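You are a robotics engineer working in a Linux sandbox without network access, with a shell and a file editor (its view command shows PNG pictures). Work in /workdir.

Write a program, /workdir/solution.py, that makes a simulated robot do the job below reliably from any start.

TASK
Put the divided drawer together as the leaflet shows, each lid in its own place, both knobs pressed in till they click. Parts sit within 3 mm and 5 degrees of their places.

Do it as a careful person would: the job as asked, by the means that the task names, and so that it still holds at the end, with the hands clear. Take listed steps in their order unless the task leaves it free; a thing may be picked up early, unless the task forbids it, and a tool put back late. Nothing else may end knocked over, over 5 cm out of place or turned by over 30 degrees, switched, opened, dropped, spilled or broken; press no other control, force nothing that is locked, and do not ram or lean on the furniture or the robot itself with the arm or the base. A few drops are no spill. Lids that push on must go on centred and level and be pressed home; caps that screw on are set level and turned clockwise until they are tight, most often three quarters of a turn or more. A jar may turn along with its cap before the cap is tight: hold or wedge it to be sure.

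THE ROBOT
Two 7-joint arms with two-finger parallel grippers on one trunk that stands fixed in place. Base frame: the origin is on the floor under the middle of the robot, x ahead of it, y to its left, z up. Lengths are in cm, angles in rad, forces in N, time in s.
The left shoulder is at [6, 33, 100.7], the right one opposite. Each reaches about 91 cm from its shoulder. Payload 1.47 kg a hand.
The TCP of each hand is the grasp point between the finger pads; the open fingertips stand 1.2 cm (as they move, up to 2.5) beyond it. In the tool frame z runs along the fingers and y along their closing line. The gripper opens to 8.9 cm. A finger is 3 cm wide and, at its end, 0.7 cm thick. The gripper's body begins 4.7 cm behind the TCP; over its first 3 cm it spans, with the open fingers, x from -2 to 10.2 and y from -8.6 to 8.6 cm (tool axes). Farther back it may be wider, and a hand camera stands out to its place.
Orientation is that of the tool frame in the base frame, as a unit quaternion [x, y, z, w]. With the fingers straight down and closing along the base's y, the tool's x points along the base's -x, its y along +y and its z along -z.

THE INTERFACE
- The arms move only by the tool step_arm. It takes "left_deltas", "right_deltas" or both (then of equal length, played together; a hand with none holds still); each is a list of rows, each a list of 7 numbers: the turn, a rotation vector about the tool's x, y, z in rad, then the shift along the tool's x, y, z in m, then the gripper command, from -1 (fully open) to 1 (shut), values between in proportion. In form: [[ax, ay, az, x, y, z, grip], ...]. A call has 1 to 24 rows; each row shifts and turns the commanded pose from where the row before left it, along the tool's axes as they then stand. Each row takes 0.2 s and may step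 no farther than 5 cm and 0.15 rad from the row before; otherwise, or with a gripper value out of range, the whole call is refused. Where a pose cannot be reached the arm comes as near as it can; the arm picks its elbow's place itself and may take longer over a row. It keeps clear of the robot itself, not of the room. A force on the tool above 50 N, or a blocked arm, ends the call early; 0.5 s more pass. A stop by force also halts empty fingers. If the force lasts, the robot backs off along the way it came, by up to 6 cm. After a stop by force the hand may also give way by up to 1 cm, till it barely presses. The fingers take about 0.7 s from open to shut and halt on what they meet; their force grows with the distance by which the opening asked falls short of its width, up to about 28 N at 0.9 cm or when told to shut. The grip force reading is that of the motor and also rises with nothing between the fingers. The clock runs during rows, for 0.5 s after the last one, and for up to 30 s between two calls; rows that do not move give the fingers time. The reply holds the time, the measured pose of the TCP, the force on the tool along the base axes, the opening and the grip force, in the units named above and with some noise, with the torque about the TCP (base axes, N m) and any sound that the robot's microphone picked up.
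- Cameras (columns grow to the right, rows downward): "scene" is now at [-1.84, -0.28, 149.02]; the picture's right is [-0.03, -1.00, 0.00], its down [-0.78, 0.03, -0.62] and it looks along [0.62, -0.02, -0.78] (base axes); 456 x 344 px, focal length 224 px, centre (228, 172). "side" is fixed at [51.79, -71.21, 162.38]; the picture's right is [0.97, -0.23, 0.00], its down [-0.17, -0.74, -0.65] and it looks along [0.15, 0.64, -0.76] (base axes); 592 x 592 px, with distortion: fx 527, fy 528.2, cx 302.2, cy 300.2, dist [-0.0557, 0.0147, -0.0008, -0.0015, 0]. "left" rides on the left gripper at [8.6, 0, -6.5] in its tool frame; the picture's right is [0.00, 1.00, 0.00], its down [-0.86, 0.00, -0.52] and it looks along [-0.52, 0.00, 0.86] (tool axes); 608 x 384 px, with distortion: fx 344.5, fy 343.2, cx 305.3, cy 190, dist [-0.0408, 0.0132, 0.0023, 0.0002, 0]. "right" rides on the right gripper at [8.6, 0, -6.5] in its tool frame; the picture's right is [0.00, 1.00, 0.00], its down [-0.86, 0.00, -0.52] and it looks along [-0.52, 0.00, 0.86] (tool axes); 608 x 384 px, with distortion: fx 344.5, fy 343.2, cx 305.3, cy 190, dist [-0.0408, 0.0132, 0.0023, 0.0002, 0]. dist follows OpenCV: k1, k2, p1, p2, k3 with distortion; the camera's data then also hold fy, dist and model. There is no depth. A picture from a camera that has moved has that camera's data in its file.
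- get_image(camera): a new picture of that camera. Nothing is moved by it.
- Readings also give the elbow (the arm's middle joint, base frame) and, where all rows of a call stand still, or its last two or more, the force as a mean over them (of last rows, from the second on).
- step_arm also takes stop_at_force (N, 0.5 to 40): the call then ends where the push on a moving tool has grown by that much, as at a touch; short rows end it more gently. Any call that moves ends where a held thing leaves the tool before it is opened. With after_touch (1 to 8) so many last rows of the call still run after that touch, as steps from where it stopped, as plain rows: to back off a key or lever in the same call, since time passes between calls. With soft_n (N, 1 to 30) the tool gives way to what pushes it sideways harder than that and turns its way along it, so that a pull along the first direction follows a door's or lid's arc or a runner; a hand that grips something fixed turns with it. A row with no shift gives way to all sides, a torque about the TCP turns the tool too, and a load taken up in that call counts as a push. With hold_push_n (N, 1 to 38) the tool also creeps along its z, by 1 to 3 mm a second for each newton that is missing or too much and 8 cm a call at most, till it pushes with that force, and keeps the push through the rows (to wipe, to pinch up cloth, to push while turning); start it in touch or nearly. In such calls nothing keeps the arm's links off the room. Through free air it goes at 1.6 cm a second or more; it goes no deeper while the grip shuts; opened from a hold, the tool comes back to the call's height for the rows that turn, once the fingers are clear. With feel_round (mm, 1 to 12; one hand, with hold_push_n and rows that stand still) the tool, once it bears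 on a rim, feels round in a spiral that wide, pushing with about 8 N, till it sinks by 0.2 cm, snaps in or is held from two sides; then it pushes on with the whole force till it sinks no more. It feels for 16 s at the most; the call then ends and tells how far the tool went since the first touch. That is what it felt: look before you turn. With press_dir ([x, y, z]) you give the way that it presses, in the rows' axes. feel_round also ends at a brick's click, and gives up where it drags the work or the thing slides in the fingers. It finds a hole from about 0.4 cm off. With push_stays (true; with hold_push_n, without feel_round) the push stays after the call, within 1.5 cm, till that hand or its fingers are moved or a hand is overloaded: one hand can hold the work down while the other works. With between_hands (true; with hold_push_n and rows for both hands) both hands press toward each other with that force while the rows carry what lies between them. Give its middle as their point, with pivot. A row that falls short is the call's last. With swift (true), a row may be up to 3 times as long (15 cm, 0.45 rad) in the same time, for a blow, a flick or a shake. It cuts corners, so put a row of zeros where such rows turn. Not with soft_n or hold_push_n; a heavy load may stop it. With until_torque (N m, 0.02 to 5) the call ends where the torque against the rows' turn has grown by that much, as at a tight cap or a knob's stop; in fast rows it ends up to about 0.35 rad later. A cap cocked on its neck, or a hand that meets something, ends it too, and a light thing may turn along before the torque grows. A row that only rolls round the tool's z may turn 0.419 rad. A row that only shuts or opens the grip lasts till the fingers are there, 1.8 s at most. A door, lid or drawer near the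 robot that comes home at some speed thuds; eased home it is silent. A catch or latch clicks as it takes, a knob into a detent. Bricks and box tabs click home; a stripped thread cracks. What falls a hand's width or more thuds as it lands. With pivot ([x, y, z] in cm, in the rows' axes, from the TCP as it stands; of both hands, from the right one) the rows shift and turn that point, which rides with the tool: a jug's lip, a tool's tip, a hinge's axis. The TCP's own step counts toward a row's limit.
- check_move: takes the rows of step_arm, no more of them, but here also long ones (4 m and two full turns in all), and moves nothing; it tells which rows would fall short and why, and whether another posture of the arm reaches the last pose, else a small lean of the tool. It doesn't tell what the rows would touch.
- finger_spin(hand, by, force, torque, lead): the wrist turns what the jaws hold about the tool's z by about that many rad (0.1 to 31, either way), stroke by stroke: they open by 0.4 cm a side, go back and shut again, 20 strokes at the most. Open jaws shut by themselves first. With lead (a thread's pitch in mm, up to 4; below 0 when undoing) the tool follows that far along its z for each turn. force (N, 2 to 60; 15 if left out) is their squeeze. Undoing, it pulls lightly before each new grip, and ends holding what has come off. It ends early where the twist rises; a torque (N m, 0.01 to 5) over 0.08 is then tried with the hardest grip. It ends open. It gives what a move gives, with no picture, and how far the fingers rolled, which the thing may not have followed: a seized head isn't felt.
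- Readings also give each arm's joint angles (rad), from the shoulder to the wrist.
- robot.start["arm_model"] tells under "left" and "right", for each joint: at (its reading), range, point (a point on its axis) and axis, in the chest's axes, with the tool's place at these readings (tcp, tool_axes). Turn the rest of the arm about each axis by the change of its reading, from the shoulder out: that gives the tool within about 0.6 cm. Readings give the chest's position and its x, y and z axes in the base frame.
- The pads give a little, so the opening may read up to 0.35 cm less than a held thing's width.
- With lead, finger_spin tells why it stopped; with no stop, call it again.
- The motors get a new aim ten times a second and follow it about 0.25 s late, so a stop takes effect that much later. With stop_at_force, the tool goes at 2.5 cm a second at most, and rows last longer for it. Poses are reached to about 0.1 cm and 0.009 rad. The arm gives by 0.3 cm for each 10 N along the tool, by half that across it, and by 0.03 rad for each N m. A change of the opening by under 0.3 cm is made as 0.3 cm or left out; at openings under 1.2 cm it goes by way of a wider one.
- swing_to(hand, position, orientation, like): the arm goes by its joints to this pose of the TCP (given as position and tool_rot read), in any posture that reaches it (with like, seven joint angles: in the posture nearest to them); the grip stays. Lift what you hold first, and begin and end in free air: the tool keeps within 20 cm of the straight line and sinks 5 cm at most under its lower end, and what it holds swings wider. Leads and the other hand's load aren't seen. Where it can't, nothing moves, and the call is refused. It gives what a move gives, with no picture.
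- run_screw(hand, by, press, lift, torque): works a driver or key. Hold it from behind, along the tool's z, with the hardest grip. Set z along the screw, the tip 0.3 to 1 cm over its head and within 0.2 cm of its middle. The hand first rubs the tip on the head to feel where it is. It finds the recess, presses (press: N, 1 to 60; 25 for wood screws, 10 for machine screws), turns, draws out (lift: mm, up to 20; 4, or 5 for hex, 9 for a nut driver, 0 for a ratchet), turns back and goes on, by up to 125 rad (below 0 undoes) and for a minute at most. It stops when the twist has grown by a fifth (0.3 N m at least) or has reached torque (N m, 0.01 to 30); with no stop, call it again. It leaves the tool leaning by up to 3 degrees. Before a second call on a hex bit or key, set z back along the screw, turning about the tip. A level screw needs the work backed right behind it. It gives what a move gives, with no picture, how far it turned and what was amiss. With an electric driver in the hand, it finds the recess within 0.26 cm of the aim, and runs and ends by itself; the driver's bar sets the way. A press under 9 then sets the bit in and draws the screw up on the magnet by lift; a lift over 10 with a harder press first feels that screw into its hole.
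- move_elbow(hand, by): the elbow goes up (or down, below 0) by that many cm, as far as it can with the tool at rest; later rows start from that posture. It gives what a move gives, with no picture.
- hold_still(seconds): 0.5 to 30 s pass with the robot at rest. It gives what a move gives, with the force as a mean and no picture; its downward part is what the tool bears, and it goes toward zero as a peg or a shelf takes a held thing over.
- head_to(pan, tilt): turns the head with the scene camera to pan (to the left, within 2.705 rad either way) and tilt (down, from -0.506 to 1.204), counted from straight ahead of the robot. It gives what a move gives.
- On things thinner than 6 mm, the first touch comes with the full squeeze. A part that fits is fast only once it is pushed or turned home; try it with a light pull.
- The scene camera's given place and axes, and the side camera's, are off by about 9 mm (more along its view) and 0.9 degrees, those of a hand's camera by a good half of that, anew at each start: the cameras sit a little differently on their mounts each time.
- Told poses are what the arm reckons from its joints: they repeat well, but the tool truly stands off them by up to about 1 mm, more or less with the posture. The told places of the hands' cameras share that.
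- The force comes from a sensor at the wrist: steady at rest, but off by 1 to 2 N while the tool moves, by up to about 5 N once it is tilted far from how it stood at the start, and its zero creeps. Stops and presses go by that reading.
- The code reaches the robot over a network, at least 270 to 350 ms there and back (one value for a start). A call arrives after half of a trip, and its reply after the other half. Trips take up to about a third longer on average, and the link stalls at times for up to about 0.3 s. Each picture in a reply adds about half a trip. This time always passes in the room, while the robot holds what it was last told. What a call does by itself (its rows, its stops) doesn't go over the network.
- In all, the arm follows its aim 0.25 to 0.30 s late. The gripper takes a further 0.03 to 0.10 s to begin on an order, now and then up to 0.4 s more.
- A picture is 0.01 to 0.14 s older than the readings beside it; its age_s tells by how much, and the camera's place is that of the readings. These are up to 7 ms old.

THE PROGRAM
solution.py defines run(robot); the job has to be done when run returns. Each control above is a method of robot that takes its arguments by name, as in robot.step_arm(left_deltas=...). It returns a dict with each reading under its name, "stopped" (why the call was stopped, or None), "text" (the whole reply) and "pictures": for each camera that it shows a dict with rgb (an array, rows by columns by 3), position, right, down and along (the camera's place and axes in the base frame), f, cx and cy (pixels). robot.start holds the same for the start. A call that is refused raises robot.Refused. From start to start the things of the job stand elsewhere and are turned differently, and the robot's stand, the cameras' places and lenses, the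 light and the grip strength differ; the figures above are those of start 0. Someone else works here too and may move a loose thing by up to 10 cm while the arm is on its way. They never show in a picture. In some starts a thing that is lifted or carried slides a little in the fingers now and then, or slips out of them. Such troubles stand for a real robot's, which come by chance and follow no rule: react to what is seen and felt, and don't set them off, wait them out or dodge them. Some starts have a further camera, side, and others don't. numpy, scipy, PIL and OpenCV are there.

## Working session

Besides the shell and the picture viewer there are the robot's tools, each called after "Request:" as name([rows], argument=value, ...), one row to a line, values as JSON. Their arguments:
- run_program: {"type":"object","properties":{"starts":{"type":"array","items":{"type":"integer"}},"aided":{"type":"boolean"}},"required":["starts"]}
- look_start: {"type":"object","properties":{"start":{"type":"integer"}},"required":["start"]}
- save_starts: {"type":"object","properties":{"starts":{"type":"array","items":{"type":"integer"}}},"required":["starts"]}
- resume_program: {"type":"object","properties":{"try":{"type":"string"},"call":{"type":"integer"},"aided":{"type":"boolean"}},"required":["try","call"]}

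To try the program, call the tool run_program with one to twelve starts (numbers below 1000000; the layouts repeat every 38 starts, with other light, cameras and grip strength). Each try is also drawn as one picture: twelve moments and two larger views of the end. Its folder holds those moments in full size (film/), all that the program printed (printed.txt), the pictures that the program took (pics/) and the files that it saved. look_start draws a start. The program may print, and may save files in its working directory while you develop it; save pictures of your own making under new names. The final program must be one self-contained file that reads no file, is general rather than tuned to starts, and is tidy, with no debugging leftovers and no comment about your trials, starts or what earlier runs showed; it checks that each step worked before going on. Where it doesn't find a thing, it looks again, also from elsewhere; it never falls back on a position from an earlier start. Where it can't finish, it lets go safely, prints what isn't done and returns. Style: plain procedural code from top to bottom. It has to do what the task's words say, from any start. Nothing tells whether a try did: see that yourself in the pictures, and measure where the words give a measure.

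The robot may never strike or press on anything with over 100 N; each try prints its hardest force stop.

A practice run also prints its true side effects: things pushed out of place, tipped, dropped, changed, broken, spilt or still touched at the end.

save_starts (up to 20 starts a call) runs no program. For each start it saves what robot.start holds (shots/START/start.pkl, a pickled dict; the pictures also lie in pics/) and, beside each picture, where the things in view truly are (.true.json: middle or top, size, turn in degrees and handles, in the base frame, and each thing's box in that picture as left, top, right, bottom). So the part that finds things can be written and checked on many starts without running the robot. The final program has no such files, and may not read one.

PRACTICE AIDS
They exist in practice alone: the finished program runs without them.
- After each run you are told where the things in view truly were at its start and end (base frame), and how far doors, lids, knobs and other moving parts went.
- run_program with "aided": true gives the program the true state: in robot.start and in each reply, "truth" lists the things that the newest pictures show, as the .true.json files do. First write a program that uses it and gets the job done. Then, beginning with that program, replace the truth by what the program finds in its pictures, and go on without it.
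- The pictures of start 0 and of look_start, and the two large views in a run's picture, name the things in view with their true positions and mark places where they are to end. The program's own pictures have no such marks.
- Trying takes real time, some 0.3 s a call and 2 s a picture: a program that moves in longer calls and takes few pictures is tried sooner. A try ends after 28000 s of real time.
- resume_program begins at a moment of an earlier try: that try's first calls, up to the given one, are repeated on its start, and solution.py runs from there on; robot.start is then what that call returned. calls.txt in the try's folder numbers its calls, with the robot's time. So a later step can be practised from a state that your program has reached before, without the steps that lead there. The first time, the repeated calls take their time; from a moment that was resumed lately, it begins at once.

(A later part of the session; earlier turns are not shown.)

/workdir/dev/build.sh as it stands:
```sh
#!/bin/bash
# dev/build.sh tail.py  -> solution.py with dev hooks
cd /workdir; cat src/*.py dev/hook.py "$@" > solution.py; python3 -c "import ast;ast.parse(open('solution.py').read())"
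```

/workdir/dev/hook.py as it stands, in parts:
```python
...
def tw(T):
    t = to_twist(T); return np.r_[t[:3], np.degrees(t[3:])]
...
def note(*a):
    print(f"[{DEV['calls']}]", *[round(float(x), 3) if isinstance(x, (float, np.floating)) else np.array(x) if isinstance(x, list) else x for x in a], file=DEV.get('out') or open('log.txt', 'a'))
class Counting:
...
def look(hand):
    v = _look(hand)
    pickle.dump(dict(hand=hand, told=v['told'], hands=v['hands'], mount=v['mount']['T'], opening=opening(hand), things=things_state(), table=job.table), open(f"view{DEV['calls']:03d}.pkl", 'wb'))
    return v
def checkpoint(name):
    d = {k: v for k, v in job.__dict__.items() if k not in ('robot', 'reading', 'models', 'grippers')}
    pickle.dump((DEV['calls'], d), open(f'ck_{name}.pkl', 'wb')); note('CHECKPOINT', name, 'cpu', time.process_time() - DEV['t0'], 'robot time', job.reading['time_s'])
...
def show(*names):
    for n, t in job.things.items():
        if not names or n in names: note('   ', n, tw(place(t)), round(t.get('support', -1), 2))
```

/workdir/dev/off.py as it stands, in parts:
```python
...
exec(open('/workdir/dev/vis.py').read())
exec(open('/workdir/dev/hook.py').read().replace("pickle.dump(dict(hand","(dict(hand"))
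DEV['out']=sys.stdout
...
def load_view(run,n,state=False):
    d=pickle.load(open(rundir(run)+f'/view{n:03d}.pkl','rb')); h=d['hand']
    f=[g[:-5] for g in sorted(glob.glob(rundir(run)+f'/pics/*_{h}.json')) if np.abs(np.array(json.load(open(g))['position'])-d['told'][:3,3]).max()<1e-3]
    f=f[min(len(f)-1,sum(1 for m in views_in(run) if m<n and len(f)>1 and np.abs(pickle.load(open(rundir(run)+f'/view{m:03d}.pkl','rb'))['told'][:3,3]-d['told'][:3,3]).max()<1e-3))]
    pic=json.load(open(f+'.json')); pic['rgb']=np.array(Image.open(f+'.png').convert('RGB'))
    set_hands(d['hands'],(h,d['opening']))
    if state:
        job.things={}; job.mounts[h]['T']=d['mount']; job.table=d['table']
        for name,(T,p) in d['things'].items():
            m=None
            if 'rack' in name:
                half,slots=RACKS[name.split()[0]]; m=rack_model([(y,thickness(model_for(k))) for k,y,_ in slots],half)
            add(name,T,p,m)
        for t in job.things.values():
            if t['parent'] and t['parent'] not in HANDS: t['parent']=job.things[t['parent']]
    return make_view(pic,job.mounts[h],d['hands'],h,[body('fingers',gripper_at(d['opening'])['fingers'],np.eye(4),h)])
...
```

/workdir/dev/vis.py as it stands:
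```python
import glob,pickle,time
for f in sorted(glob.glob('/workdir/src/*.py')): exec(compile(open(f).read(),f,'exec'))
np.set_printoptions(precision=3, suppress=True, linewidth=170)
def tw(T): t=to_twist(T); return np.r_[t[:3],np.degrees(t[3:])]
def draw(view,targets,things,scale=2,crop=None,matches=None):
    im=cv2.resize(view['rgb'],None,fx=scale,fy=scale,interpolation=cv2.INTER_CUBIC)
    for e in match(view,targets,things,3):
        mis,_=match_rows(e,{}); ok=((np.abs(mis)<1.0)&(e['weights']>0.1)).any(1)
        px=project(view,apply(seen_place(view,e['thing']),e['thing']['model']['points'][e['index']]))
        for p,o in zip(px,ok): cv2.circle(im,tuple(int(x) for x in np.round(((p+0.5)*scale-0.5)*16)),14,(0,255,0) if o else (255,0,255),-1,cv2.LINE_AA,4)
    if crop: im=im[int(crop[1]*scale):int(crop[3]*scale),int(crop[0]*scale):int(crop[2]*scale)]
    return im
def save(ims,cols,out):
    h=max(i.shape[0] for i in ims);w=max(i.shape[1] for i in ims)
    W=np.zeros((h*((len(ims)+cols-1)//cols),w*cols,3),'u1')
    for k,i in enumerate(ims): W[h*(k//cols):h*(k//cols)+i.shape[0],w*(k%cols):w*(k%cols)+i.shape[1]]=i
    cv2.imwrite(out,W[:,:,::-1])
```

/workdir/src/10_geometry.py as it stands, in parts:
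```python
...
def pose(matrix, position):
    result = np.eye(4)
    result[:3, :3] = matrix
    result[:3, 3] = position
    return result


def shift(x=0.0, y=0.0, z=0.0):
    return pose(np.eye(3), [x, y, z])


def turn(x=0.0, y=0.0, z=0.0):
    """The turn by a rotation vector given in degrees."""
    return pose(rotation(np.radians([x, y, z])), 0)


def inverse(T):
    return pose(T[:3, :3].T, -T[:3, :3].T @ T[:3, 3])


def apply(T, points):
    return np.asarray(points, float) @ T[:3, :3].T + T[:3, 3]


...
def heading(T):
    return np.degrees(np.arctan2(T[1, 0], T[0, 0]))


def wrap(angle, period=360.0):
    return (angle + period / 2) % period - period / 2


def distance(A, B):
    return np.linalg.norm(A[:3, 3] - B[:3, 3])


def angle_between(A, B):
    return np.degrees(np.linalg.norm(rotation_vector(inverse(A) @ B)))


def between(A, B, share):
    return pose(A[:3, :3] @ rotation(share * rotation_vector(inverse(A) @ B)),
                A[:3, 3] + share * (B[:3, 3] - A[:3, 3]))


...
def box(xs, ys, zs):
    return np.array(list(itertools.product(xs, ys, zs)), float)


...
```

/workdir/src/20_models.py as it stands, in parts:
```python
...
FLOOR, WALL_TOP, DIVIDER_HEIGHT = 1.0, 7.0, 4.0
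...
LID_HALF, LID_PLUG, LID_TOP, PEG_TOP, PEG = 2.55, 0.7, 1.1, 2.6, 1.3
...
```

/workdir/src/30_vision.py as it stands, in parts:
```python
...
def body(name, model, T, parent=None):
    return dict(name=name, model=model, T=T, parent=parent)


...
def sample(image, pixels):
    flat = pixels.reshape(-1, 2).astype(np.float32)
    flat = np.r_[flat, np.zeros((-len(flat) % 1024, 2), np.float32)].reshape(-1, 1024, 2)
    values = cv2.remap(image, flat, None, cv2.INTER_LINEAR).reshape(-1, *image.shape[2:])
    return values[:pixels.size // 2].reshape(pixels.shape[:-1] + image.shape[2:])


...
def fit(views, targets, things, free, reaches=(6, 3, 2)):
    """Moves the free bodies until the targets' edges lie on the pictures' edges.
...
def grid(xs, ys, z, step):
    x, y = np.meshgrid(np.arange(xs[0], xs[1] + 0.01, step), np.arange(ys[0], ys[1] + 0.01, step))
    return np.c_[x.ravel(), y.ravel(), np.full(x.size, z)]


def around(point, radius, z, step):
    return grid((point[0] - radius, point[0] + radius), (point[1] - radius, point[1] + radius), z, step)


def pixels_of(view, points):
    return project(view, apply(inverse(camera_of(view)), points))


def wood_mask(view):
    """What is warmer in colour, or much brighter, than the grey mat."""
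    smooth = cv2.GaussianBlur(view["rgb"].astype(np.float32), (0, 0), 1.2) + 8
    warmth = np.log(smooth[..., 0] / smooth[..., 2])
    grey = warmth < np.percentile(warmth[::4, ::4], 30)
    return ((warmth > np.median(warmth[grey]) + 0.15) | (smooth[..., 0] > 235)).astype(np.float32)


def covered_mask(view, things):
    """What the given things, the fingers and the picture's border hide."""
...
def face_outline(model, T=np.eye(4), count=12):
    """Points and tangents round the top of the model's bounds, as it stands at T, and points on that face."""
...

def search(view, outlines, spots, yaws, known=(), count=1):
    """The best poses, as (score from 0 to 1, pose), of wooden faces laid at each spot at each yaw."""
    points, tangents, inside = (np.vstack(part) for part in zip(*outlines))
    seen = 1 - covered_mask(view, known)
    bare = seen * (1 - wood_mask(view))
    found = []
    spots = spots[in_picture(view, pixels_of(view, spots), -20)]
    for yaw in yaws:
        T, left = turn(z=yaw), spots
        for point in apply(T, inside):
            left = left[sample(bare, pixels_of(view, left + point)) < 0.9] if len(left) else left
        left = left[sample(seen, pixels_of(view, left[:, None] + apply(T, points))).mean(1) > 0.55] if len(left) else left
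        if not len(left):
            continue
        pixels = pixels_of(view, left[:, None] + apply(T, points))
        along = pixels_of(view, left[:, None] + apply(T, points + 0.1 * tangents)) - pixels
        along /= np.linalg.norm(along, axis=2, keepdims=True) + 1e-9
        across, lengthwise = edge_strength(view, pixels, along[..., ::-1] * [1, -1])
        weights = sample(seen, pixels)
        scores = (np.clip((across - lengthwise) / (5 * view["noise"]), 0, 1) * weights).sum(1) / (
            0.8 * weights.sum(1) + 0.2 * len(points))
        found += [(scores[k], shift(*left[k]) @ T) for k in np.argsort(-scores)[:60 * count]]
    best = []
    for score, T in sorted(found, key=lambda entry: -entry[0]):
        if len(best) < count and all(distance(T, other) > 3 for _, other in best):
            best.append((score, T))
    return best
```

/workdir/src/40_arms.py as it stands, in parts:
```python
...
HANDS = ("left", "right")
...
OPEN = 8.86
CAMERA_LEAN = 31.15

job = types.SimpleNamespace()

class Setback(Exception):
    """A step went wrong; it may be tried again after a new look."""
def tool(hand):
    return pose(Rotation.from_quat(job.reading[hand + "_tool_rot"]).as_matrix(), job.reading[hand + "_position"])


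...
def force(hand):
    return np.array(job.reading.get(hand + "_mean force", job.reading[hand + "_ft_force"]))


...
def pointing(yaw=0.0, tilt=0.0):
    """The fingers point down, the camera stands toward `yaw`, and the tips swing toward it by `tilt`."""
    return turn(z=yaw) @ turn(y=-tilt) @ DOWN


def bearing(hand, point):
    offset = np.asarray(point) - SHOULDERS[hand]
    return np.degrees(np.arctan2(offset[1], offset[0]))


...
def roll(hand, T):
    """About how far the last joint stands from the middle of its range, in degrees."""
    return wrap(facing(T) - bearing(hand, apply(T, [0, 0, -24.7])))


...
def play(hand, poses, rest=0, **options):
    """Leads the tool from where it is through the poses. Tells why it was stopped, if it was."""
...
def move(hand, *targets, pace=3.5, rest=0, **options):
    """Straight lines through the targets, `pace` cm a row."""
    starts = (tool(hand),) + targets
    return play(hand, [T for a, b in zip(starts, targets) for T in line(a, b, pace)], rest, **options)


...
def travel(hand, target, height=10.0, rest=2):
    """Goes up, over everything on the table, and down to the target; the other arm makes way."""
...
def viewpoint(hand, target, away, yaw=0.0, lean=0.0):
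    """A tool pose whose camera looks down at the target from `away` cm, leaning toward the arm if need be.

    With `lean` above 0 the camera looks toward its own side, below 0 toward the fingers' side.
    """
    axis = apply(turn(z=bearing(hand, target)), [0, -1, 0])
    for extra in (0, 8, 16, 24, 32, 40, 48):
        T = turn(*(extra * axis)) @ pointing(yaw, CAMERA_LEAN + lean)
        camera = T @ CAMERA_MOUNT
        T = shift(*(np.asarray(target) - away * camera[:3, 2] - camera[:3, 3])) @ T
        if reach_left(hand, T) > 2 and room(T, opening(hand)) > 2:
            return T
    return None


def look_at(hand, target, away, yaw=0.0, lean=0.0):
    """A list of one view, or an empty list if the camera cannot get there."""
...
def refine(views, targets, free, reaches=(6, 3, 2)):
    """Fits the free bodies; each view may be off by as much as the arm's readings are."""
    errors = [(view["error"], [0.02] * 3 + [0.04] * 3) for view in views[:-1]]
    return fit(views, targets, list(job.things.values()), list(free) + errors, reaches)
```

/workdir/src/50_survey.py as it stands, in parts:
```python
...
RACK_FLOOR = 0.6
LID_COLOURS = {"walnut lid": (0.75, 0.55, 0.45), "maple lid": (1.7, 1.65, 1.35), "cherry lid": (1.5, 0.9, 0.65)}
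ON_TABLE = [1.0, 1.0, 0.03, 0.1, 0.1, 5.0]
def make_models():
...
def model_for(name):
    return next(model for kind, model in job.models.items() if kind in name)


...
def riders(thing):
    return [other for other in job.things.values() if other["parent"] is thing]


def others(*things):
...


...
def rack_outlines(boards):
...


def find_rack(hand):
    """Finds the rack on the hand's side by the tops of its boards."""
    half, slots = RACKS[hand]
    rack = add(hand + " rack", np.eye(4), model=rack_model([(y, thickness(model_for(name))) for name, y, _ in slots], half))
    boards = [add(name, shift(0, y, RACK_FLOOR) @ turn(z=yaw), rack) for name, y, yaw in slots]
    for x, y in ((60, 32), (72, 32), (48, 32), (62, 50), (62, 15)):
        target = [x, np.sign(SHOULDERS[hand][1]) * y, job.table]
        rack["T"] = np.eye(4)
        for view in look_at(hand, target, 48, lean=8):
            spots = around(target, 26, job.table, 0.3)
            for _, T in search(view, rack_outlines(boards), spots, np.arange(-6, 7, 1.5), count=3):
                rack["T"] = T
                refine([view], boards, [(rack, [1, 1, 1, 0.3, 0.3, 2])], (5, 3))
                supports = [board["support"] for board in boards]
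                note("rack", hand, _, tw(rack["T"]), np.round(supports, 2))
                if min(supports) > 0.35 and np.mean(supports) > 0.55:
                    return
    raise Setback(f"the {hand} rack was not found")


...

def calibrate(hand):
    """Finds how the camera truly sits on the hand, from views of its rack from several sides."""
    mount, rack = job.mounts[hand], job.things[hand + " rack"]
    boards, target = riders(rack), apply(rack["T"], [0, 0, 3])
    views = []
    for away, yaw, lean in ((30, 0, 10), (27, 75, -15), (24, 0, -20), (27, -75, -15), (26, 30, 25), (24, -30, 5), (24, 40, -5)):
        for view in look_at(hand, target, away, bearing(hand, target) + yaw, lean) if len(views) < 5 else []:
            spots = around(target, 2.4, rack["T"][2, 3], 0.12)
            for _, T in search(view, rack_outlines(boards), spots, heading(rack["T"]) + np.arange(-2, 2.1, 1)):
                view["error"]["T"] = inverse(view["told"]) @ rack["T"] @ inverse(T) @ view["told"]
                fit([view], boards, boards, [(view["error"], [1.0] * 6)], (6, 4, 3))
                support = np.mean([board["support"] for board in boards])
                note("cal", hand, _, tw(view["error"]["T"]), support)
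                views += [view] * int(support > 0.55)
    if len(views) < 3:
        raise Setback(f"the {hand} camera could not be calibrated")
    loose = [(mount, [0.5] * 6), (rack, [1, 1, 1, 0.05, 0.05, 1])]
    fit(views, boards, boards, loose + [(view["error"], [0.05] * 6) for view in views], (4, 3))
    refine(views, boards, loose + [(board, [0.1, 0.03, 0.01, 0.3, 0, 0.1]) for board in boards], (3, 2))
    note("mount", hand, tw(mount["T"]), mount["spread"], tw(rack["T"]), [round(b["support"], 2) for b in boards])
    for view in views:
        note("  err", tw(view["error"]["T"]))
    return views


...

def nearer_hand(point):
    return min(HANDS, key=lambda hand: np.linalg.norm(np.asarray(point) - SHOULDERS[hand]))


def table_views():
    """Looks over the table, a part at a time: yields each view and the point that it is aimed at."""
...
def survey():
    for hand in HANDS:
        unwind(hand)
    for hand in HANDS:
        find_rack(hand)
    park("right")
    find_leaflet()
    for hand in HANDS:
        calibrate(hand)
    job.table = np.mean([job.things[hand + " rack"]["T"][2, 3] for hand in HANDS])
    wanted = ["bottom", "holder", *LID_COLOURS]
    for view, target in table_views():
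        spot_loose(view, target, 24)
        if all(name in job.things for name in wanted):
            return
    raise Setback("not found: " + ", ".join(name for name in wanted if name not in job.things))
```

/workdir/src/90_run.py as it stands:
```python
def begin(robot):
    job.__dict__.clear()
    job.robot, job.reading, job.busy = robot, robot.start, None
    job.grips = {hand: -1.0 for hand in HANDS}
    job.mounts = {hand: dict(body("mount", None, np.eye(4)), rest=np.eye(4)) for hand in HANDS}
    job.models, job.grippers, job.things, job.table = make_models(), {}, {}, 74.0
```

View /workdir/v/a.png

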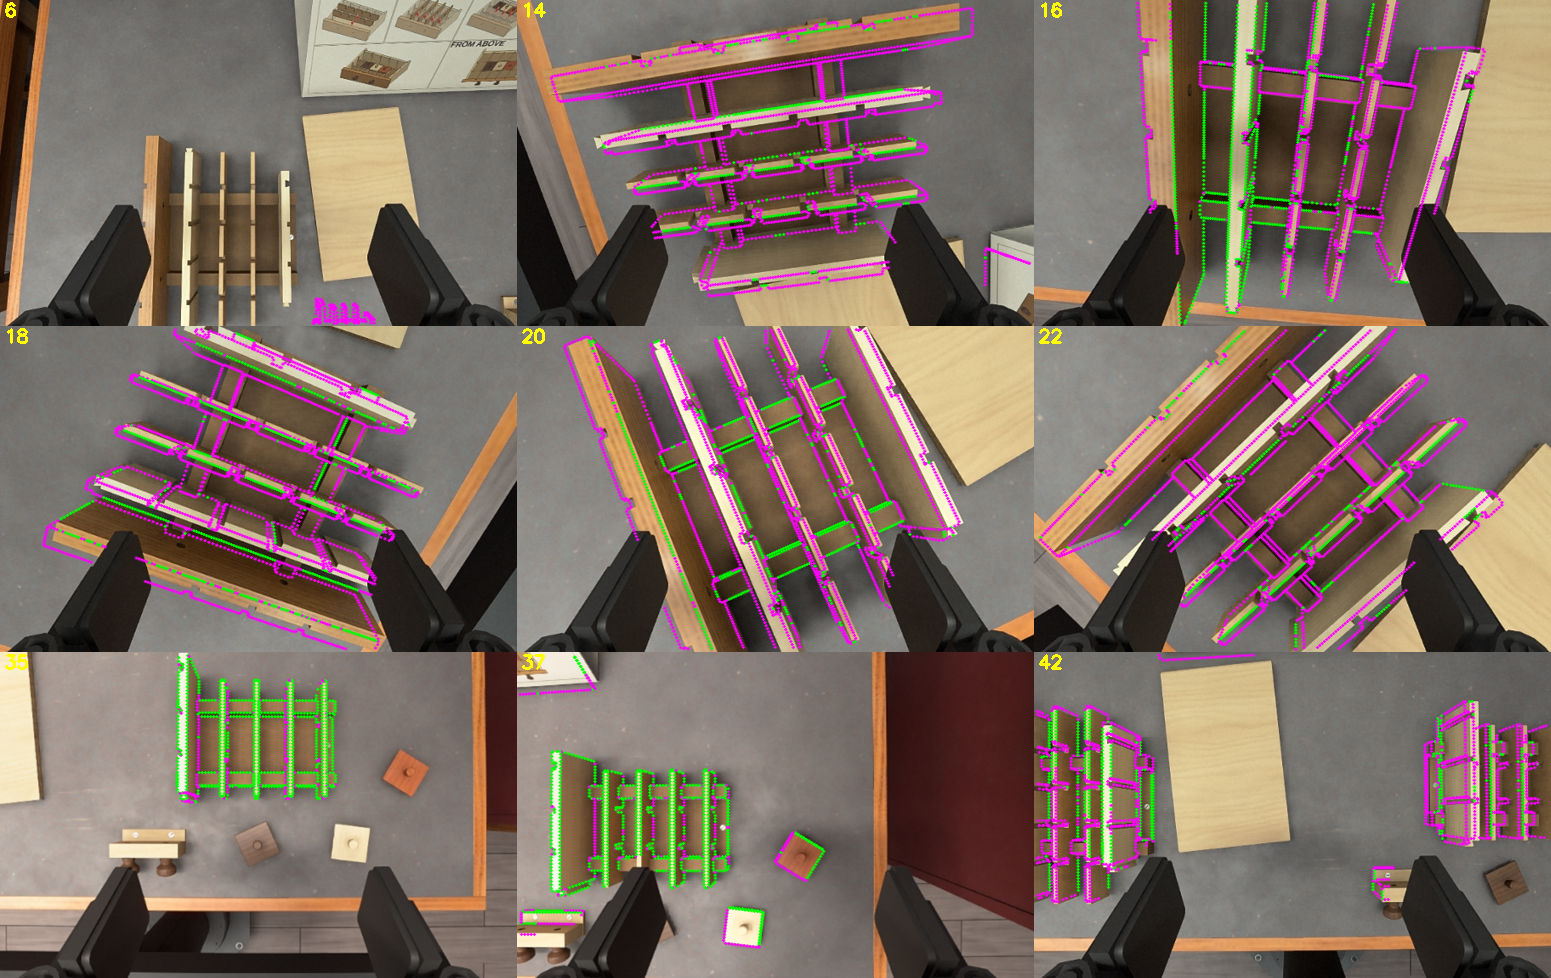

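```bash
cd /workdir; python3 - <<'E'
p='src/50_survey.py'; s=open(p).read()
a=s.index("def calibrate(hand):"); b=s.index("def nearer_hand")
s=s[:a]+'''def calibrate_with(hand, views, view):
    """Adds a view of the hand's rack to those that its camera's mount is fitted to, if it agrees with them."""
    mount, rack = job.mounts[hand], job.things[hand + " rack"]
    boards, tries = riders(rack), []
    for rise in (0, 0.5, -0.5):
        view["error"]["T"] = np.eye(4)
        spots = around(rack["T"][:3, 3], 2.4, rack["T"][2, 3] + rise, 0.12)
        for _, T in search(view, rack_outlines(boards), spots, heading(rack["T"]) + np.arange(-1.5, 2, 1)):
            view["error"]["T"] = inverse(view["told"]) @ rack["T"] @ inverse(T) @ view["told"]
            fit([view], boards, boards, [(view["error"], [1.0] * 6)], (5, 4, 3))
            tries.append((np.mean([board["support"] for board in boards]), view["error"]["T"]))
    support, view["error"]["T"] = max(tries, key=lambda entry: entry[0], default=(0, np.eye(4)))
    note("cal", hand, [t[0] for t in tries], tw(view["error"]["T"]))
    if support > 0.6:
        views.append(view)
        rack["rest"] = shift(*rack["T"][:2, 3], TABLE) @ turn(z=heading(rack["T"]))
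        free = [(mount, [0.5] * 6), (rack, [2, 2, 0.05, 0.05, 0.05, 2])]
        fit(views, boards, boards, free + [(view["error"], [0.03] * 6) for view in views], (3, 2))


def calibrate(hand):
    """Finds how the camera truly sits on the hand, from views of its rack from several sides."""
    target, views = apply(job.things[hand + " rack"]["T"], [0, 0, 3]), []
    for away, yaw, lean in ((30, 0, 0), (28, 75, -15), (24, 0, -20), (27, -75, -15), (26, 30, 20), (24, -35, 5),
                            (24, 45, -5), (32, -20, -10)):
        for view in look_at(hand, target, away, bearing(hand, target) + yaw, lean):
            calibrate_with(hand, views, view)
        if len(views) == 5:
            break
    note("mount", hand, tw(job.mounts[hand]["T"]), job.mounts[hand]["spread"], tw(job.things[hand + " rack"]["T"]))
    note("  errors", np.abs([tw(view["error"]["T"]) for view in views]).max(0))
    if len(views) < 3:
        raise Setback(f"the {hand} camera could not be calibrated")


def surroundings(view, thing):
    """The pixels of a ring on the table round the thing, as far as they are in sight."""
    low, high = thing["model"]["low"] - 1.5, thing["model"]["high"] + 1.5
    ring = grid((low[0], high[0]), (low[1], high[1]), 0, 0.4)
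    ring = ring[((ring[:, :2] < low[:2] + 0.7) | (ring[:, :2] > high[:2] - 0.7)).any(1)]
    pixels = pixels_of(view, apply(thing["T"], ring))
    return pixels[sample(1 - covered_mask(view, others(thing)), pixels) > 0.5]


def lid_colour(view, lid, mat):
    """How red and how light the lid is against the mat's pixels."""
    plate = pixels_of(view, apply(lid["T"], box((-1.8, 1.8), (-1.8, 0, 1.8), [LID_TOP])))
    red, green, _ = np.median(sample(view["rgb"], plate), 0) / np.median(sample(view["rgb"], mat), 0)
    return np.array([2.5 * (red - green), green])


def spot_things(view, kind, centre, radius, but=None):
    """Things of a kind that lie on the mat near `centre`, besides those already known; the best first."""
    model, found = model_for(kind), []
    yaws = dict(lid=np.arange(0, 90, 7.5), bottom=np.arange(-90, 90, 2.0), holder=np.arange(-6, 7, 3.0))[kind]
    spots = around(centre, radius, TABLE, 0.25)
    for score, T in search(view, [face_outline(model)], spots, yaws, others(but), 4 if kind == "lid" else 2):
        thing = body(kind, model, T)
        if score > 0.55:
            fit([view], [thing], [thing] + others(but), [(thing, ON_TABLE)], (5, 3, 2))
            ring = surroundings(view, thing)
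            mat = ring[sample(wood_mask(view), ring) < 0.5] if len(ring) else ring
            note("spot", kind, round(score, 2), tw(thing["T"]), round(thing["support"], 2), thing["seen"], len(mat), len(ring))
            if score > 0.7 and thing["support"] > 0.6 and len(mat) > 0.65 * len(ring) + 10:
                thing["colour"] = lid_colour(view, thing, mat)
                found.append(thing)
    return found


def spot_loose(view, centre, radius):
    """Adds the bottom, the knobs' holder and the lids that the view shows and that are not yet known."""
    for kind in ("bottom", "holder"):
        if kind not in job.things:
            job.things.update({kind: thing for thing in spot_things(view, kind, centre, radius)[:1]})
    for lid in spot_things(view, "lid", centre, radius) if len(lids()) < 3 else []:
        job.things[f"lid {len(lids())}"] = lid


def lids():
    return [thing for name, thing in job.things.items() if "lid" in name]


def name_lids():
    """Gives the three woods to the lids that match them best."""
    found = [job.things.pop(name) for name in list(job.things) if "lid" in name]
    note("colours", *[lid["colour"] for lid in found])
    best = min(itertools.permutations(found, 3), key=lambda order: sum(
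        np.sum((lid["colour"] - colour) ** 2) for lid, colour in zip(order, LID_COLOURS.values())))
    for lid, name in zip(best, LID_COLOURS):
        lid["name"], job.things[name] = name, lid


'''+s[b:]
s=s.replace('''LID_COLOURS = {"walnut lid": (0.75, 0.55, 0.45), "maple lid": (1.7, 1.65, 1.35), "cherry lid": (1.5, 0.9, 0.65)}''','''LID_COLOURS = {"walnut lid": (0.45, 0.7), "maple lid": (0.05, 1.7), "cherry lid": (1.4, 1.0)}''')
s=s.replace('''    job.table = np.mean([job.things[hand + " rack"]["T"][2, 3] for hand in HANDS])
    wanted = ["bottom", "holder", *LID_COLOURS]
    for view, target in table_views():
        spot_loose(view, target, 24)
        if all(name in job.things for name in wanted):
            return
    raise Setback("not found: " + ", ".join(name for name in wanted if name not in job.things))
''','''    for view, target in table_views():
        spot_loose(view, target, 22)
        if "bottom" in job.things and "holder" in job.things and len(lids()) >= 3:
            return name_lids()
    raise Setback("the bottom, the knobs' holder or a lid was not found")
''')
s=s.replace("job.table","TABLE").replace('''                rack["T"] = T
                refine([view], boards, [(rack, [1, 1, 1, 0.3, 0.3, 2])], (5, 3))''','''                rack["T"] = T
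                refine([view], boards, [(rack, [1, 1, 1, 0.3, 0.3, 2])], (5, 3))''')
s=s.replace('''        rack["T"] = np.eye(4)
        for view in look_at(hand, target, 48, lean=8):''','''        rack["T"] = np.eye(4)
        for view in look_at(hand, target, 48, lean=4):''').replace("((60, 32), (72, 32), (48, 32)","((57, 32), (70, 32), (45, 32)")
open(p,'w').write(s)
p='src/40_arms.py'; s=open(p).read()
s=s.replace("job.table","TABLE").replace("for extra in (0, 8, 16, 24, 32, 40, 48):","for extra in (0, 8, -8, 16, -16, 24, -24, 32, 40, 48):").replace("CAMERA_LEAN = 31.15\n","CAMERA_LEAN = 31.15\nTABLE = 74.0\n")
open(p,'w').write(s)
p='src/90_run.py'; s=open(p).read()
s=s.replace("job.models, job.grippers, job.things, job.table = make_models(), {}, {}, 74.0","job.models, job.grippers, job.things = make_models(), {}, {}")
open(p,'w').write(s)
for p in ('dev/hook.py','dev/off.py'):
    s=open(p).read().replace(", table=job.table","").replace("; job.table=d['table']",""); open(p,'w').write(s)
E
cat > dev/t6.py <<'E'
exec(open('/workdir/dev/off.py').read())
for run in ('008_start12','008_start16'):
  for h,ns in (('left',[14,16,18,20,22]),('right',[25,27,29,31,33])):
    load_view(run,ns[0],True); V=[]; t=time.time()
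    for n in ns: calibrate_with(h,V,load_view(run,n))
    print(tw(job.mounts[h]['T']), tw(job.things[h+' rack']['T']), np.abs([tw(v['error']['T']) for v in V]).max(0), time.time()-t)
E
python3 dev/t6.py
```

```text
[0] cal left [0.891 0.891 0.892] [ 0.636  0.615 -0.126  0.353  0.308 -0.014]
[0] cal left [0.829 0.828 0.643] [-0.532  0.303  0.086  0.02  -0.105 -0.022]
[0] cal left [0.592 0.67  0.866] [-0.046 -0.022 -0.01   0.002  0.074  0.047]
[0] cal left [0.606 0.609 0.584] [ 0.429  0.615 -0.077  0.033 -0.29   0.018]
[0] cal left [0.822 0.822 0.822] [ 0.013 -0.163  0.022 -0.058  0.112  0.022]
[ 0.117  0.764 -0.669 -0.063  0.108  0.51 ] [47.052 37.95  74.257 -0.022  0.002 -0.219] [0.168 0.302 0.05  0.087 0.052 0.022] 9.816128015518188
[0] cal right [0.871 0.871 0.872] [-0.123  0.225  0.048  0.276  0.29   0.   ]
[0] cal right [0.88  0.879 0.879] [ 0.58   0.123 -0.138  0.093 -0.217  0.057]
[0] cal right [0.831 0.832 0.831] [ 0.013 -0.092 -0.026  0.085 -0.024  0.007]
[0] cal right [0.839 0.839 0.839] [-0.084  0.014 -0.019  0.044  0.15   0.003]
[0] cal right [0.844 0.846 0.846] [ 0.056  0.029 -0.055 -0.115 -0.162  0.031]
[ 0.231  0.263 -0.839  0.257  0.106 -0.029] [ 50.02  -25.529  74.088   0.015  -0.018   0.075] [0.014 0.043 0.033 0.029 0.004 0.012] 4.684767723083496
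[0] cal left [0.891 0.891 0.891] [ 0.127  0.062  0.08   0.082 -0.198 -0.053]
[0] cal left [0.869 0.871 0.87 ] [ 1.064  0.918 -0.197 -0.213  0.093  0.233]
[0] cal left [0.847 0.847 0.649] [ 0.078  0.142  0.028  0.212 -0.014  0.005]
[0] cal left [0.872 0.872 0.872] [ 0.056 -0.03   0.002  0.049  0.088 -0.001]
[0] cal left [0.857 0.854 0.606] [ 0.025 -0.059 -0.012 -0.043 -0.046  0.027]
[ 0.017  1.038 -0.557  0.015 -0.072  0.286] [71.912 47.981 73.933  0.1    0.112 -0.177] [0.06  0.028 0.02  0.041 0.026 0.068] 8.39577865600586
[0] cal right [0.789 0.791 0.79 ] [ 0.376  0.118  0.224 -0.148 -0.586 -0.05 ]
[0] cal right [0.845 0.845 0.845] [-0.715  0.276  0.19   0.068 -0.291  0.019]
[0] cal right [0.811 0.808 0.809] [-0.034 -0.014 -0.039  0.142  0.057  0.045]
[0] cal right [0.879 0.88  0.879] [-0.131  0.163 -0.033  0.364  0.232  0.014]
[0] cal right [0.824 0.826 0.825] [ 0.106  0.008 -0.025 -0.18  -0.303  0.092]
[-0.557 -0.367 -0.399  0.162 -0.517 -0.052] [ 75.049 -15.516  74.072   0.079  -0.071   0.095] [0.018 0.035 0.013 0.032 0.014 0.031] 4.853235244750977
```

```bash
cd /workdir; python3 - <<'E'
p='src/30_vision.py'; s=open(p).read()
s=s.replace("def search(view, outlines, spots, yaws, known=(), count=1):","def search(view, outlines, spots, yaws, known=(), count=1, apart=3.0):").replace("distance(T, other) > 3 for","distance(T, other) > apart for")
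open(p,'w').write(s)
p='src/50_survey.py'; s=open(p).read()
a=s.index("    boards, tries = riders(rack), []"); b=s.index("        views.append(view)")
s=s[:a]+'''    boards, tries = riders(rack), []
    spots, yaws = around(rack["T"][:3, 3], 2.4, rack["T"][2, 3], 0.12), heading(rack["T"]) + np.arange(-1.5, 2, 1)
    for _, T in [(0, rack["T"])] + search(view, rack_outlines(boards), spots, yaws, count=4, apart=0.4):
        view["error"]["T"] = inverse(view["told"]) @ rack["T"] @ inverse(T) @ view["told"]
        fit([view], boards, boards, [(view["error"], [1.0] * 6)], (6, 4, 3))
        tries.append((np.mean([board["support"] for board in boards]), view["error"]["T"]))
    view["support"], view["error"]["T"] = max(tries, key=lambda entry: entry[0])
    note("cal", hand, [t[0] for t in tries], tw(view["error"]["T"]))
    if view["support"] > max([0.6] + [0.82 * other["support"] for other in views]):
'''+s[b:]
s=s.replace('''    for away, yaw, lean in ((30, 0, 0), (28, 75, -15), (24, 0, -20), (27, -75, -15), (26, 30, 20), (24, -35, 5),
                            (24, 45, -5), (32, -20, -10)):
        for view in look_at(hand, target, away, bearing(hand, target) + yaw, lean):''','''    for away, yaw, lean, aside in ((30, 0, 0, 0), (28, 75, -15, 0), (24, 0, -20, 7), (27, -75, -15, 0), (26, 20, 15, -7),
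                                   (24, -35, 5, 4), (24, 45, -5, -4), (32, -20, -10, 0)):
        for view in look_at(hand, target + [0, aside, 0], away, bearing(hand, target) + yaw, lean):''')
open(p,'w').write(s)
E
python3 dev/t6.py
```

```text
[0] cal left [0.206 0.891 0.692 0.618 0.693] [ 0.635  0.615 -0.126  0.353  0.308 -0.013]
[0] cal left [0.231 0.829 0.83  0.636 0.597] [-0.529  0.3    0.085  0.012 -0.113 -0.024]
[0] cal left [0.865 0.593 0.68  0.584 0.454] [-0.047 -0.014 -0.009  0.017  0.076  0.046]
[0] cal left [0.795 0.606 0.792 0.608 0.581] [ 0.139 -0.032 -0.023 -0.064 -0.239  0.014]
[0] cal left [0.822 0.823 0.633 0.589 0.631] [ 0.015  0.002  0.01  -0.056  0.059  0.008]
[-0.014  0.646 -0.39  -0.077  0.171  0.255] [46.95  38.017 73.989 -0.036  0.005  0.046] [0.02  0.01  0.019 0.015 0.023 0.019] 11.519138813018799
[0] cal right [0.872 0.871 0.738 0.745 0.743] [-0.087  0.214  0.048  0.259  0.218 -0.007]
[0] cal right [0.882 0.88  0.88  0.743 0.687] [ 0.569  0.048 -0.158  0.083 -0.063  0.038]
[0] cal right [0.831 0.832 0.834 0.713 0.832] [ 0.008 -0.097 -0.027  0.084 -0.019 -0.001]
[0] cal right [0.839 0.839 0.84  0.838 0.703] [-0.088  0.017 -0.019  0.051  0.162  0.008]
[0] cal right [0.845 0.844 0.842 0.844 0.684] [ 0.011  0.03  -0.055 -0.113 -0.063  0.025]
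[ 0.231  0.263 -0.839  0.256  0.106 -0.029] [ 50.02  -25.529  74.088   0.016  -0.018   0.075] [0.014 0.043 0.033 0.029 0.004 0.012] 5.056012392044067
[0] cal left [0.891 0.891 0.696 0.891 0.694] [ 0.127  0.062  0.08   0.082 -0.198 -0.053]
[0] cal left [0.195 0.87  0.87  0.675 0.68 ] [ 1.066  0.916 -0.197 -0.215  0.089  0.234]
[0] cal left [0.848 0.849 0.651 0.676 0.775] [ 0.079  0.142  0.028  0.212 -0.015  0.004]
[0] cal left [0.872 0.872 0.701 0.873 0.873] [ 0.056 -0.03   0.002  0.049  0.088 -0.002]
[0] cal left [0.856 0.857 0.61  0.668 0.858] [ 0.023 -0.056 -0.013 -0.036 -0.041  0.029]
[ 0.017  1.038 -0.557  0.015 -0.072  0.286] [71.912 47.981 73.933  0.1    0.112 -0.177] [0.06  0.028 0.02  0.041 0.026 0.068] 10.31395673751831
[0] cal right [0.79  0.792 0.65  0.672 0.672] [ 0.382  0.123  0.223 -0.143 -0.599 -0.047]
[0] cal right [0.696 0.845 0.689 0.845 0.701] [-0.716  0.277  0.19   0.069 -0.291  0.019]
[0] cal right [0.809 0.811 0.808 0.696 0.808] [-0.034 -0.014 -0.039  0.142  0.057  0.045]
[0] cal right [0.879 0.88  0.723 0.881 0.725] [-0.131  0.164 -0.034  0.367  0.231  0.014]
[0] cal right [0.825 0.823 0.824 0.825 0.679] [ 0.109  0.009 -0.024 -0.178 -0.309  0.094]
[-0.557 -0.367 -0.399  0.162 -0.517 -0.052] [ 75.049 -15.516  74.072   0.079  -0.071   0.095] [0.018 0.035 0.013 0.032 0.014 0.031] 5.504584312438965
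```

```bash
cd /workdir; cat > dev/r2.py <<'E'
def refind_bottom(hand):
    b = job.things['bottom']
    for view in look_at(hand, b['T'][:3, 3], 38):
        for t in spot_things(view, 'bottom', b['T'][:3, 3], 14, b)[:1]:
            b['T'] = t['T'] @ turn(z=180 * round(wrap(heading(b['T']) - heading(t['T'])) / 180))
    note('bottom', tw(b['T']))
def slide(hand, at, yaw, goals, push=15):
    b = job.things['bottom']
    T = b['T'] @ shift(at[0], at[1], FLOOR + 1.2) @ pointing(yaw)
    if abs(roll(hand, T)) > 90: T = T @ turn(z=180)
    travel(hand, shift(z=1.0) @ T, rest=0)
    move(hand, shift(z=-0.8) @ T, pace=0.2, stop_at_force=4)
    note('touch', tool(hand)[2, 3], force(hand))
    play(hand, [], rest=3, hold_push_n=push)
    rel = inverse(b['T']) @ tool(hand); poses = []; P = b['T']
    for g in goals:
        n = int(max(distance(P, g) / 0.8, angle_between(P, g) / 2.5)) + 1
        poses += [between(P, g, (k + 1) / n) @ rel for k in range(n)]; P = g
    play(hand, poses, rest=1, hold_push_n=push)
    note('slid', tool(hand)[2, 3], force(hand), job.reading[hand + '_wrist_torque'], 'want', tw(P))
    move(hand, shift(z=3) @ tool(hand), pace=1)
    b['T'] = P
    refind_bottom(hand)
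def run(robot):
    begin(Counting(robot))
    survey(); show(); checkpoint('survey')
    b = job.things['bottom']; h = 'left'
    slide(h, (0, 0), 0, [pose(b['T'][:3, :3], [44, 9.5, 74])])
    for at, yaw, push in (((6, 7.5), 0, 15), ((0, 11), 90, 15), ((6.2, 0), 0, 15), ((6, 7.5), 0, 28), ((6, 7.5), 0, 8)):
        note('try', at, yaw, push)
        slide(h, at, yaw, [b['T'] @ turn(z=20)], push)
    T = shift(45, 10, 88) @ pointing(-90)
    travel(h, T)
    for k, d in enumerate([(0.5, 0, 0, 0), (0, 0.5, 0, 0), (0, 0, -1, 0), (0, 0, 0, 1.0), (-0.2, 0.1, -1, -0.5)]):
        T = shift(*d[:3]) @ T @ turn(z=d[3])
        for i in range(5):
            move(h, T, rest=2); note('fine', k, i, tw(inverse(T) @ tool(h)))
        job.reading = robot.hold_still(seconds=1.5); note('   later', tw(inverse(T) @ tool(h)))
    T = tool(h)
    for i in range(8):
        job.reading = robot.step_arm(left_deltas=[[0, 0, 0, 0, 0, 0.008, -1]] + [[0] * 6 + [-1]]); note('down', tw(inverse(T) @ tool(h)))
    for i in range(10):
        job.reading = robot.step_arm(left_deltas=[[0, 0, 0.002, 0, 0.0002, 0, -1]] + [[0] * 6 + [-1]]); note('side', tw(inverse(T) @ tool(h)))
    for i in range(10):
        job.reading = robot.step_arm(left_deltas=[[0, 0, -0.002, 0, -0.0002, 0, -1]] + [[0] * 6 + [-1]]); note('back', tw(inverse(T) @ tool(h)))
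E
dev/build.sh dev/r2.py
```

```text
(no output)
```

Request:
run_program(starts=[12])

```text
start 12: the program ran to its end; ended at 314 s after 143 calls; force stops 0; side effects: none; picture: runs/009_start12/film.png
truly, at the start (base frame, cm): drawer bottom middle [54.3, 15.6, 74.5], turned 6.0 degrees; left drawer side middle [47.7, 28.5, 78.1], turned -90.0 degrees; right drawer side middle [50.7, -16.5, 78.1], turned -90.0 degrees; drawer back middle [47.0, 42.0, 77.6], turned 0.0 degrees; oak drawer front middle [47.0, 47.0, 78.1], turned 0.0 degrees; long divider middle [47.0, 37.5, 76.6], turned 0.0 degrees; long divider middle [47.0, 33.0, 76.6], turned 0.0 degrees; short divider middle [50.0, -21.0, 76.6], turned 0.0 degrees; short divider middle [50.0, -25.5, 76.6], turned 0.0 degrees; short divider middle [50.0, -30.0, 76.6], turned 0.0 degrees; short divider middle [50.0, -34.5, 76.6], turned 0.0 degrees; walnut lid middle [35.5, -25.6, 75.3], turned 115.0 degrees; maple lid middle [35.7, -39.1, 75.3], turned 173.0 degrees; cherry lid middle [45.9, -47.2, 75.3], turned 149.0 degrees; walnut knob middle [33.1, -7.9, 76.9], turned -90.0 degrees; walnut knob middle [33.1, -13.1, 76.9], turned -90.0 degrees
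truly, at the end (base frame, cm): drawer bottom middle [47.1, 13.3, 74.5], turned 22.0 degrees; left drawer side middle [47.7, 28.5, 78.1], turned -90.0 degrees; right drawer side middle [50.7, -16.5, 78.1], turned -90.0 degrees; drawer back middle [47.0, 42.0, 77.6], turned 0.0 degrees; oak drawer front middle [47.0, 47.0, 78.1], turned 0.0 degrees; long divider middle [47.0, 37.5, 76.6], turned 0.0 degrees; long divider middle [47.0, 33.0, 76.6], turned 0.0 degrees; short divider middle [50.0, -21.0, 76.6], turned 0.0 degrees; short divider middle [50.0, -25.5, 76.6], turned 0.0 degrees; short divider middle [50.0, -30.0, 76.6], turned 0.0 degrees; short divider middle [50.0, -34.5, 76.6], turned 0.0 degrees; walnut lid middle [35.5, -25.6, 75.3], turned 115.0 degrees; maple lid middle [35.7, -39.1, 75.3], turned 173.0 degrees; cherry lid middle [45.9, -47.2, 75.3], turned 149.0 degrees; walnut knob middle [33.1, -7.9, 76.9], turned -90.0 degrees; walnut knob middle [33.1, -13.1, 76.9], turned -90.0 degrees
```

```bash
cd /workdir; grep -v "spot\|cal " runs/009_start12/log.txt | cut -c1-170 | grep -v "divider"
```

```text
[6] rack left 0.861 [47.674 38.091 73.628  0.448 -0.131  0.309] [0.85 0.89 0.72 0.81 0.91]
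[9] rack right 0.919 [ 50.185 -25.266  73.265   0.014   0.031  -0.052] [0.85 0.87 0.85 0.98 0.96]
[12] leaflet 0.987 [69.454  3.846 75.206  0.03   0.265  2.71 ] 0.986
[22] mount left [-0.003  0.634 -0.391 -0.09   0.167  0.273] [0.023 0.023 0.042 0.031 0.032 0.086] [46.954 38.003 73.982 -0.018  0.     0.013]
[22]   errors [0.015 0.015 0.025 0.018 0.013 0.01 ]
[33] mount right [ 0.202  0.266 -0.782  0.291  0.166 -0.307] [0.029 0.028 0.042 0.044 0.048 0.117] [ 50.016 -25.528  74.022  -0.005  -0.023   0.37 ]
[33]   errors [0.034 0.024 0.036 0.022 0.018 0.024]
[42] colours [1.663 0.982] [-0.034  1.873] [0.35  0.918]
[42]     left rack [46.954 38.003 73.982 -0.018  0.     0.013] -1
[42]     left side [46.957 28.503 74.584 -0.018  0.     0.013] 0.92
[42]     back [  46.953   42.003   74.58    -0.001   -0.028 -179.987] 0.89
[42]     front [46.952 47.003 74.579 -0.018  0.     0.013] 0.94
[42]     right rack [ 50.016 -25.528  74.022  -0.005  -0.023   0.37 ] -1
[42]     right side [ 49.958 -16.528  74.622  -0.005  -0.023   0.37 ] 0.86
[42]     leaflet [69.454  3.846 75.206  0.03   0.265  2.71 ] -1
[42]     holder [ 34.024 -10.656  74.016   0.03   -0.05    0.156] 0.92
[42]     bottom [ 54.189  15.565  74.021   0.023  -0.017 -84.116] 1.0
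[42]     walnut lid [ 35.431 -25.688  73.987  -0.001  -0.004  25.211] 0.82
[42]     maple lid [ 35.788 -39.155  73.995   0.002  -0.003  83.232] 1.0
[42]     cherry lid [ 46.097 -47.242  73.996   0.007  -0.002  58.992] 0.93
[42] CHECKPOINT survey cpu 24.697 robot time 114.2
[44] STOP step_arm stopped in row 7 (left hand): the force on the tool changed by as much as was asked; the commanded pose now lies on the row's line, as far along as th
[44] touch 76.27 [0.  0.  0.9]
[46] slid 76.11 [ 0.6 -0.8 14.6] [ 0.21 -0.18 -0.06] want [ 44.      9.5    74.      0.023  -0.017 -84.116]
[47] STOP step_arm stopped in row 3 (left hand): the held thing left the tool; the commanded pose is now the measured one
[49] bottom [ 45.043   9.296  74.029   0.006  -0.008 -85.98 ]
[49] try (6, 7.5) 0 15
[51] STOP step_arm stopped in row 8 (left hand): the force on the tool changed by as much as was asked; the commanded pose now lies on the row's line, as far along as th
[51] touch 76.27 [-0.5 -0.1  0.7]
[53] slid 76.18 [-2.3 -1.3 13.4] [-0.01  0.32 -0.07] want [ 45.043   9.296  74.029   0.004  -0.008 -65.98 ]
[56] bottom [ 45.706  10.2    74.027   0.005  -0.005 -82.372]
[56] try (0, 11) 90 15
[58] STOP step_arm stopped in row 9 (left hand): the force on the tool changed by as much as was asked; the commanded pose now lies on the row's line, as far along as th
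[58] touch 76.25 [-0.2  0.3  0.8]
[60] slid 76.11 [ 0.7 -3.1 14.9] [-0.35  0.01 -0.23] want [ 45.706  10.2    74.027   0.004  -0.005 -62.372]
[61] STOP step_arm stopped in row 3 (left hand): the held thing left the tool; the commanded pose is now the measured one
[63] bottom [ 45.911  11.292  74.023   0.004  -0.004 -77.007]
[63] try (6.2, 0) 0 15
[65] STOP step_arm stopped in row 8 (left hand): the force on the tool changed by as much as was asked; the commanded pose now lies on the row's line, as far along as th
[65] touch 76.25 [-0.1  0.   0.5]
[67] slid 76.14 [-5.3  0.6 14.8] [-0.13  0.54 -0.27] want [ 45.911  11.292  74.023   0.003  -0.005 -57.007]
[70] bottom [ 46.52   11.063  74.031   0.001  -0.004 -74.152]
[70] try (6, 7.5) 0 28
[72] STOP step_arm stopped in row 8 (left hand): the force on the tool changed by as much as was asked; the commanded pose now lies on the row's line, as far along as th
[72] touch 76.25 [-0.8  0.1  1.1]
[74] slid 76.1 [-2.2 -1.6 26.7] [ 0.13  0.44 -0.34] want [ 46.52   11.063  74.031   0.     -0.004 -54.152]
[75] STOP step_arm stopped in row 3 (left hand): the held thing left the tool; the commanded pose is now the measured one
[77] bottom [ 46.829  12.495  74.022   0.004  -0.003 -71.413]
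[77] try (6, 7.5) 0 8
[79] STOP step_arm stopped in row 7 (left hand): the force on the tool changed by as much as was asked; the commanded pose now lies on the row's line, as far along as th
[79] touch 76.25 [-0.2 -0.3  0.3]
[81] slid 76.22 [ 0.5 -3.9  7. ] [0.   0.16 0.04] want [ 46.829  12.495  74.022   0.003  -0.004 -51.413]
[84] bottom [ 46.973  13.234  74.025   0.001  -0.002 -68.383]
[86] fine 0 0 [ 0.01   0.    -0.04  -0.162 -0.     0.   ]
[87] fine 0 1 [ 0.01   0.    -0.04  -0.162 -0.     0.   ]
[88] fine 0 2 [ 0.01   0.02  -0.04   0.324  0.     0.   ]
[89] fine 0 3 [ 0.     0.     0.12  -0.081  0.081  0.   ]
[90] fine 0 4 [ 0.    -0.01  -0.04   0.     0.162  0.   ]
[90]    later [-0.01  -0.01  -0.04   0.     0.162  0.   ]
[91] fine 1 0 [ 0.01   0.    -0.06  -0.081 -0.405 -0.162]
[92] fine 1 1 [ 0.     0.02   0.05   0.486  0.162 -0.162]
[93] fine 1 2 [ 0.     0.     0.05  -0.081  0.081  0.405]
[94] fine 1 3 [-0.01   0.01  -0.03  -0.081  0.081 -0.081]
[95] fine 1 4 [-0.01   0.01  -0.03  -0.081  0.081 -0.081]
[95]    later [-0.01   0.01  -0.03  -0.081  0.081 -0.081]
[96] fine 2 0 [-0.01  -0.09  -0.03   0.    -0.324 -0.081]
[97] fine 2 1 [-0.03   0.02   0.08   0.     0.162 -0.162]
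[98] fine 2 2 [-0.02   0.06  -0.06   0.     0.162  0.405]
[99] fine 2 3 [ 0.09  -0.07   0.03   0.    -0.324 -0.081]
[100] fine 2 4 [-0.03   0.04   0.05  -0.081  0.081 -0.162]
[100]    later [-0.03   0.03   0.05  -0.081  0.081 -0.162]
[101] fine 3 0 [ 0.001  0.05  -0.03  -0.08   0.082 -0.028]
[102] fine 3 1 [-0.001 -0.06  -0.05  -0.08   0.082 -0.028]
[103] fine 3 2 [-0.011 -0.05   0.06  -0.08   0.082 -0.028]
[104] fine 3 3 [ 0.022  0.09  -0.02   0.242 -0.083  0.215]
[105] fine 3 4 [ 0.01   0.01  -0.02   0.242 -0.083  0.215]
[105]    later [ 0.01   0.01  -0.02   0.242 -0.083  0.215]
[106] fine 4 0 [-0.071 -0.059  0.01  -0.243 -0.08  -0.095]
[107] fine 4 1 [ 0.02   0.05   0.01  -0.243 -0.08  -0.095]
[108] fine 4 2 [ 0.04  -0.04   0.     0.243 -0.082 -0.095]
[109] fine 4 3 [ 0.04  -0.04   0.     0.243 -0.082 -0.095]
[110] fine 4 4 [-0.09   0.041  0.    -0.241  0.406  0.391]
[110]    later [-0.08   0.041  0.    -0.241  0.406  0.391]
[110] down [ 0.004 -0.013  0.77   0.     0.     0.   ]
[110] down [-0.021 -0.036  1.55   0.     0.     0.   ]
[110] down [-0.036  0.04   2.4    0.     0.     0.   ]
[110] down [-0.022  0.026  3.23   0.     0.     0.   ]
[110] down [-0.028 -0.007  3.96   0.     0.     0.   ]
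[110] down [-0.063  0.05   4.83   0.     0.     0.   ]
[110] down [-0.    -0.054  5.6    0.     0.     0.   ]
[110] down [-0.014  0.043  6.37   0.     0.     0.   ]
[110] side [-0.014  0.043  6.36   0.     0.     0.   ]
[110] side [-0.014  0.043  6.36   0.     0.     0.   ]
[110] side [-0.014  0.043  6.36   0.     0.     0.   ]
[110] side [-0.014  0.043  6.36   0.     0.     0.   ]
[110] side [-0.003  0.143  6.381 -0.002 -0.001  0.568]
[110] side [-0.013  0.143  6.381 -0.002 -0.001  0.568]
[110] side [-0.013  0.143  6.381 -0.002 -0.001  0.568]
[110] side [-0.013  0.143  6.381 -0.002 -0.001  0.568]
[110] side [-0.013  0.143  6.381 -0.002 -0.001  0.568]
[110] side [-0.013  0.143  6.381 -0.004 -0.002  1.054]
[110] back [-0.013  0.143  6.381 -0.004 -0.002  1.054]
[110] back [-0.013  0.143  6.381 -0.004 -0.002  1.054]
[110] back [-0.013  0.143  6.381 -0.002 -0.001  0.568]
[110] back [-0.013  0.143  6.381 -0.002 -0.001  0.568]
[110] back [-0.013  0.143  6.381 -0.002 -0.001  0.568]
[110] back [-0.024  0.063  6.39  -0.002 -0.001  0.568]
[110] back [-0.024  0.063  6.38  -0.     0.     0.082]
[110] back [-0.024  0.073  6.38  -0.     0.     0.082]
[110] back [-0.024  0.063  6.38  -0.     0.     0.082]
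[110] back [-0.024  0.073  6.38  -0.     0.     0.082]
```

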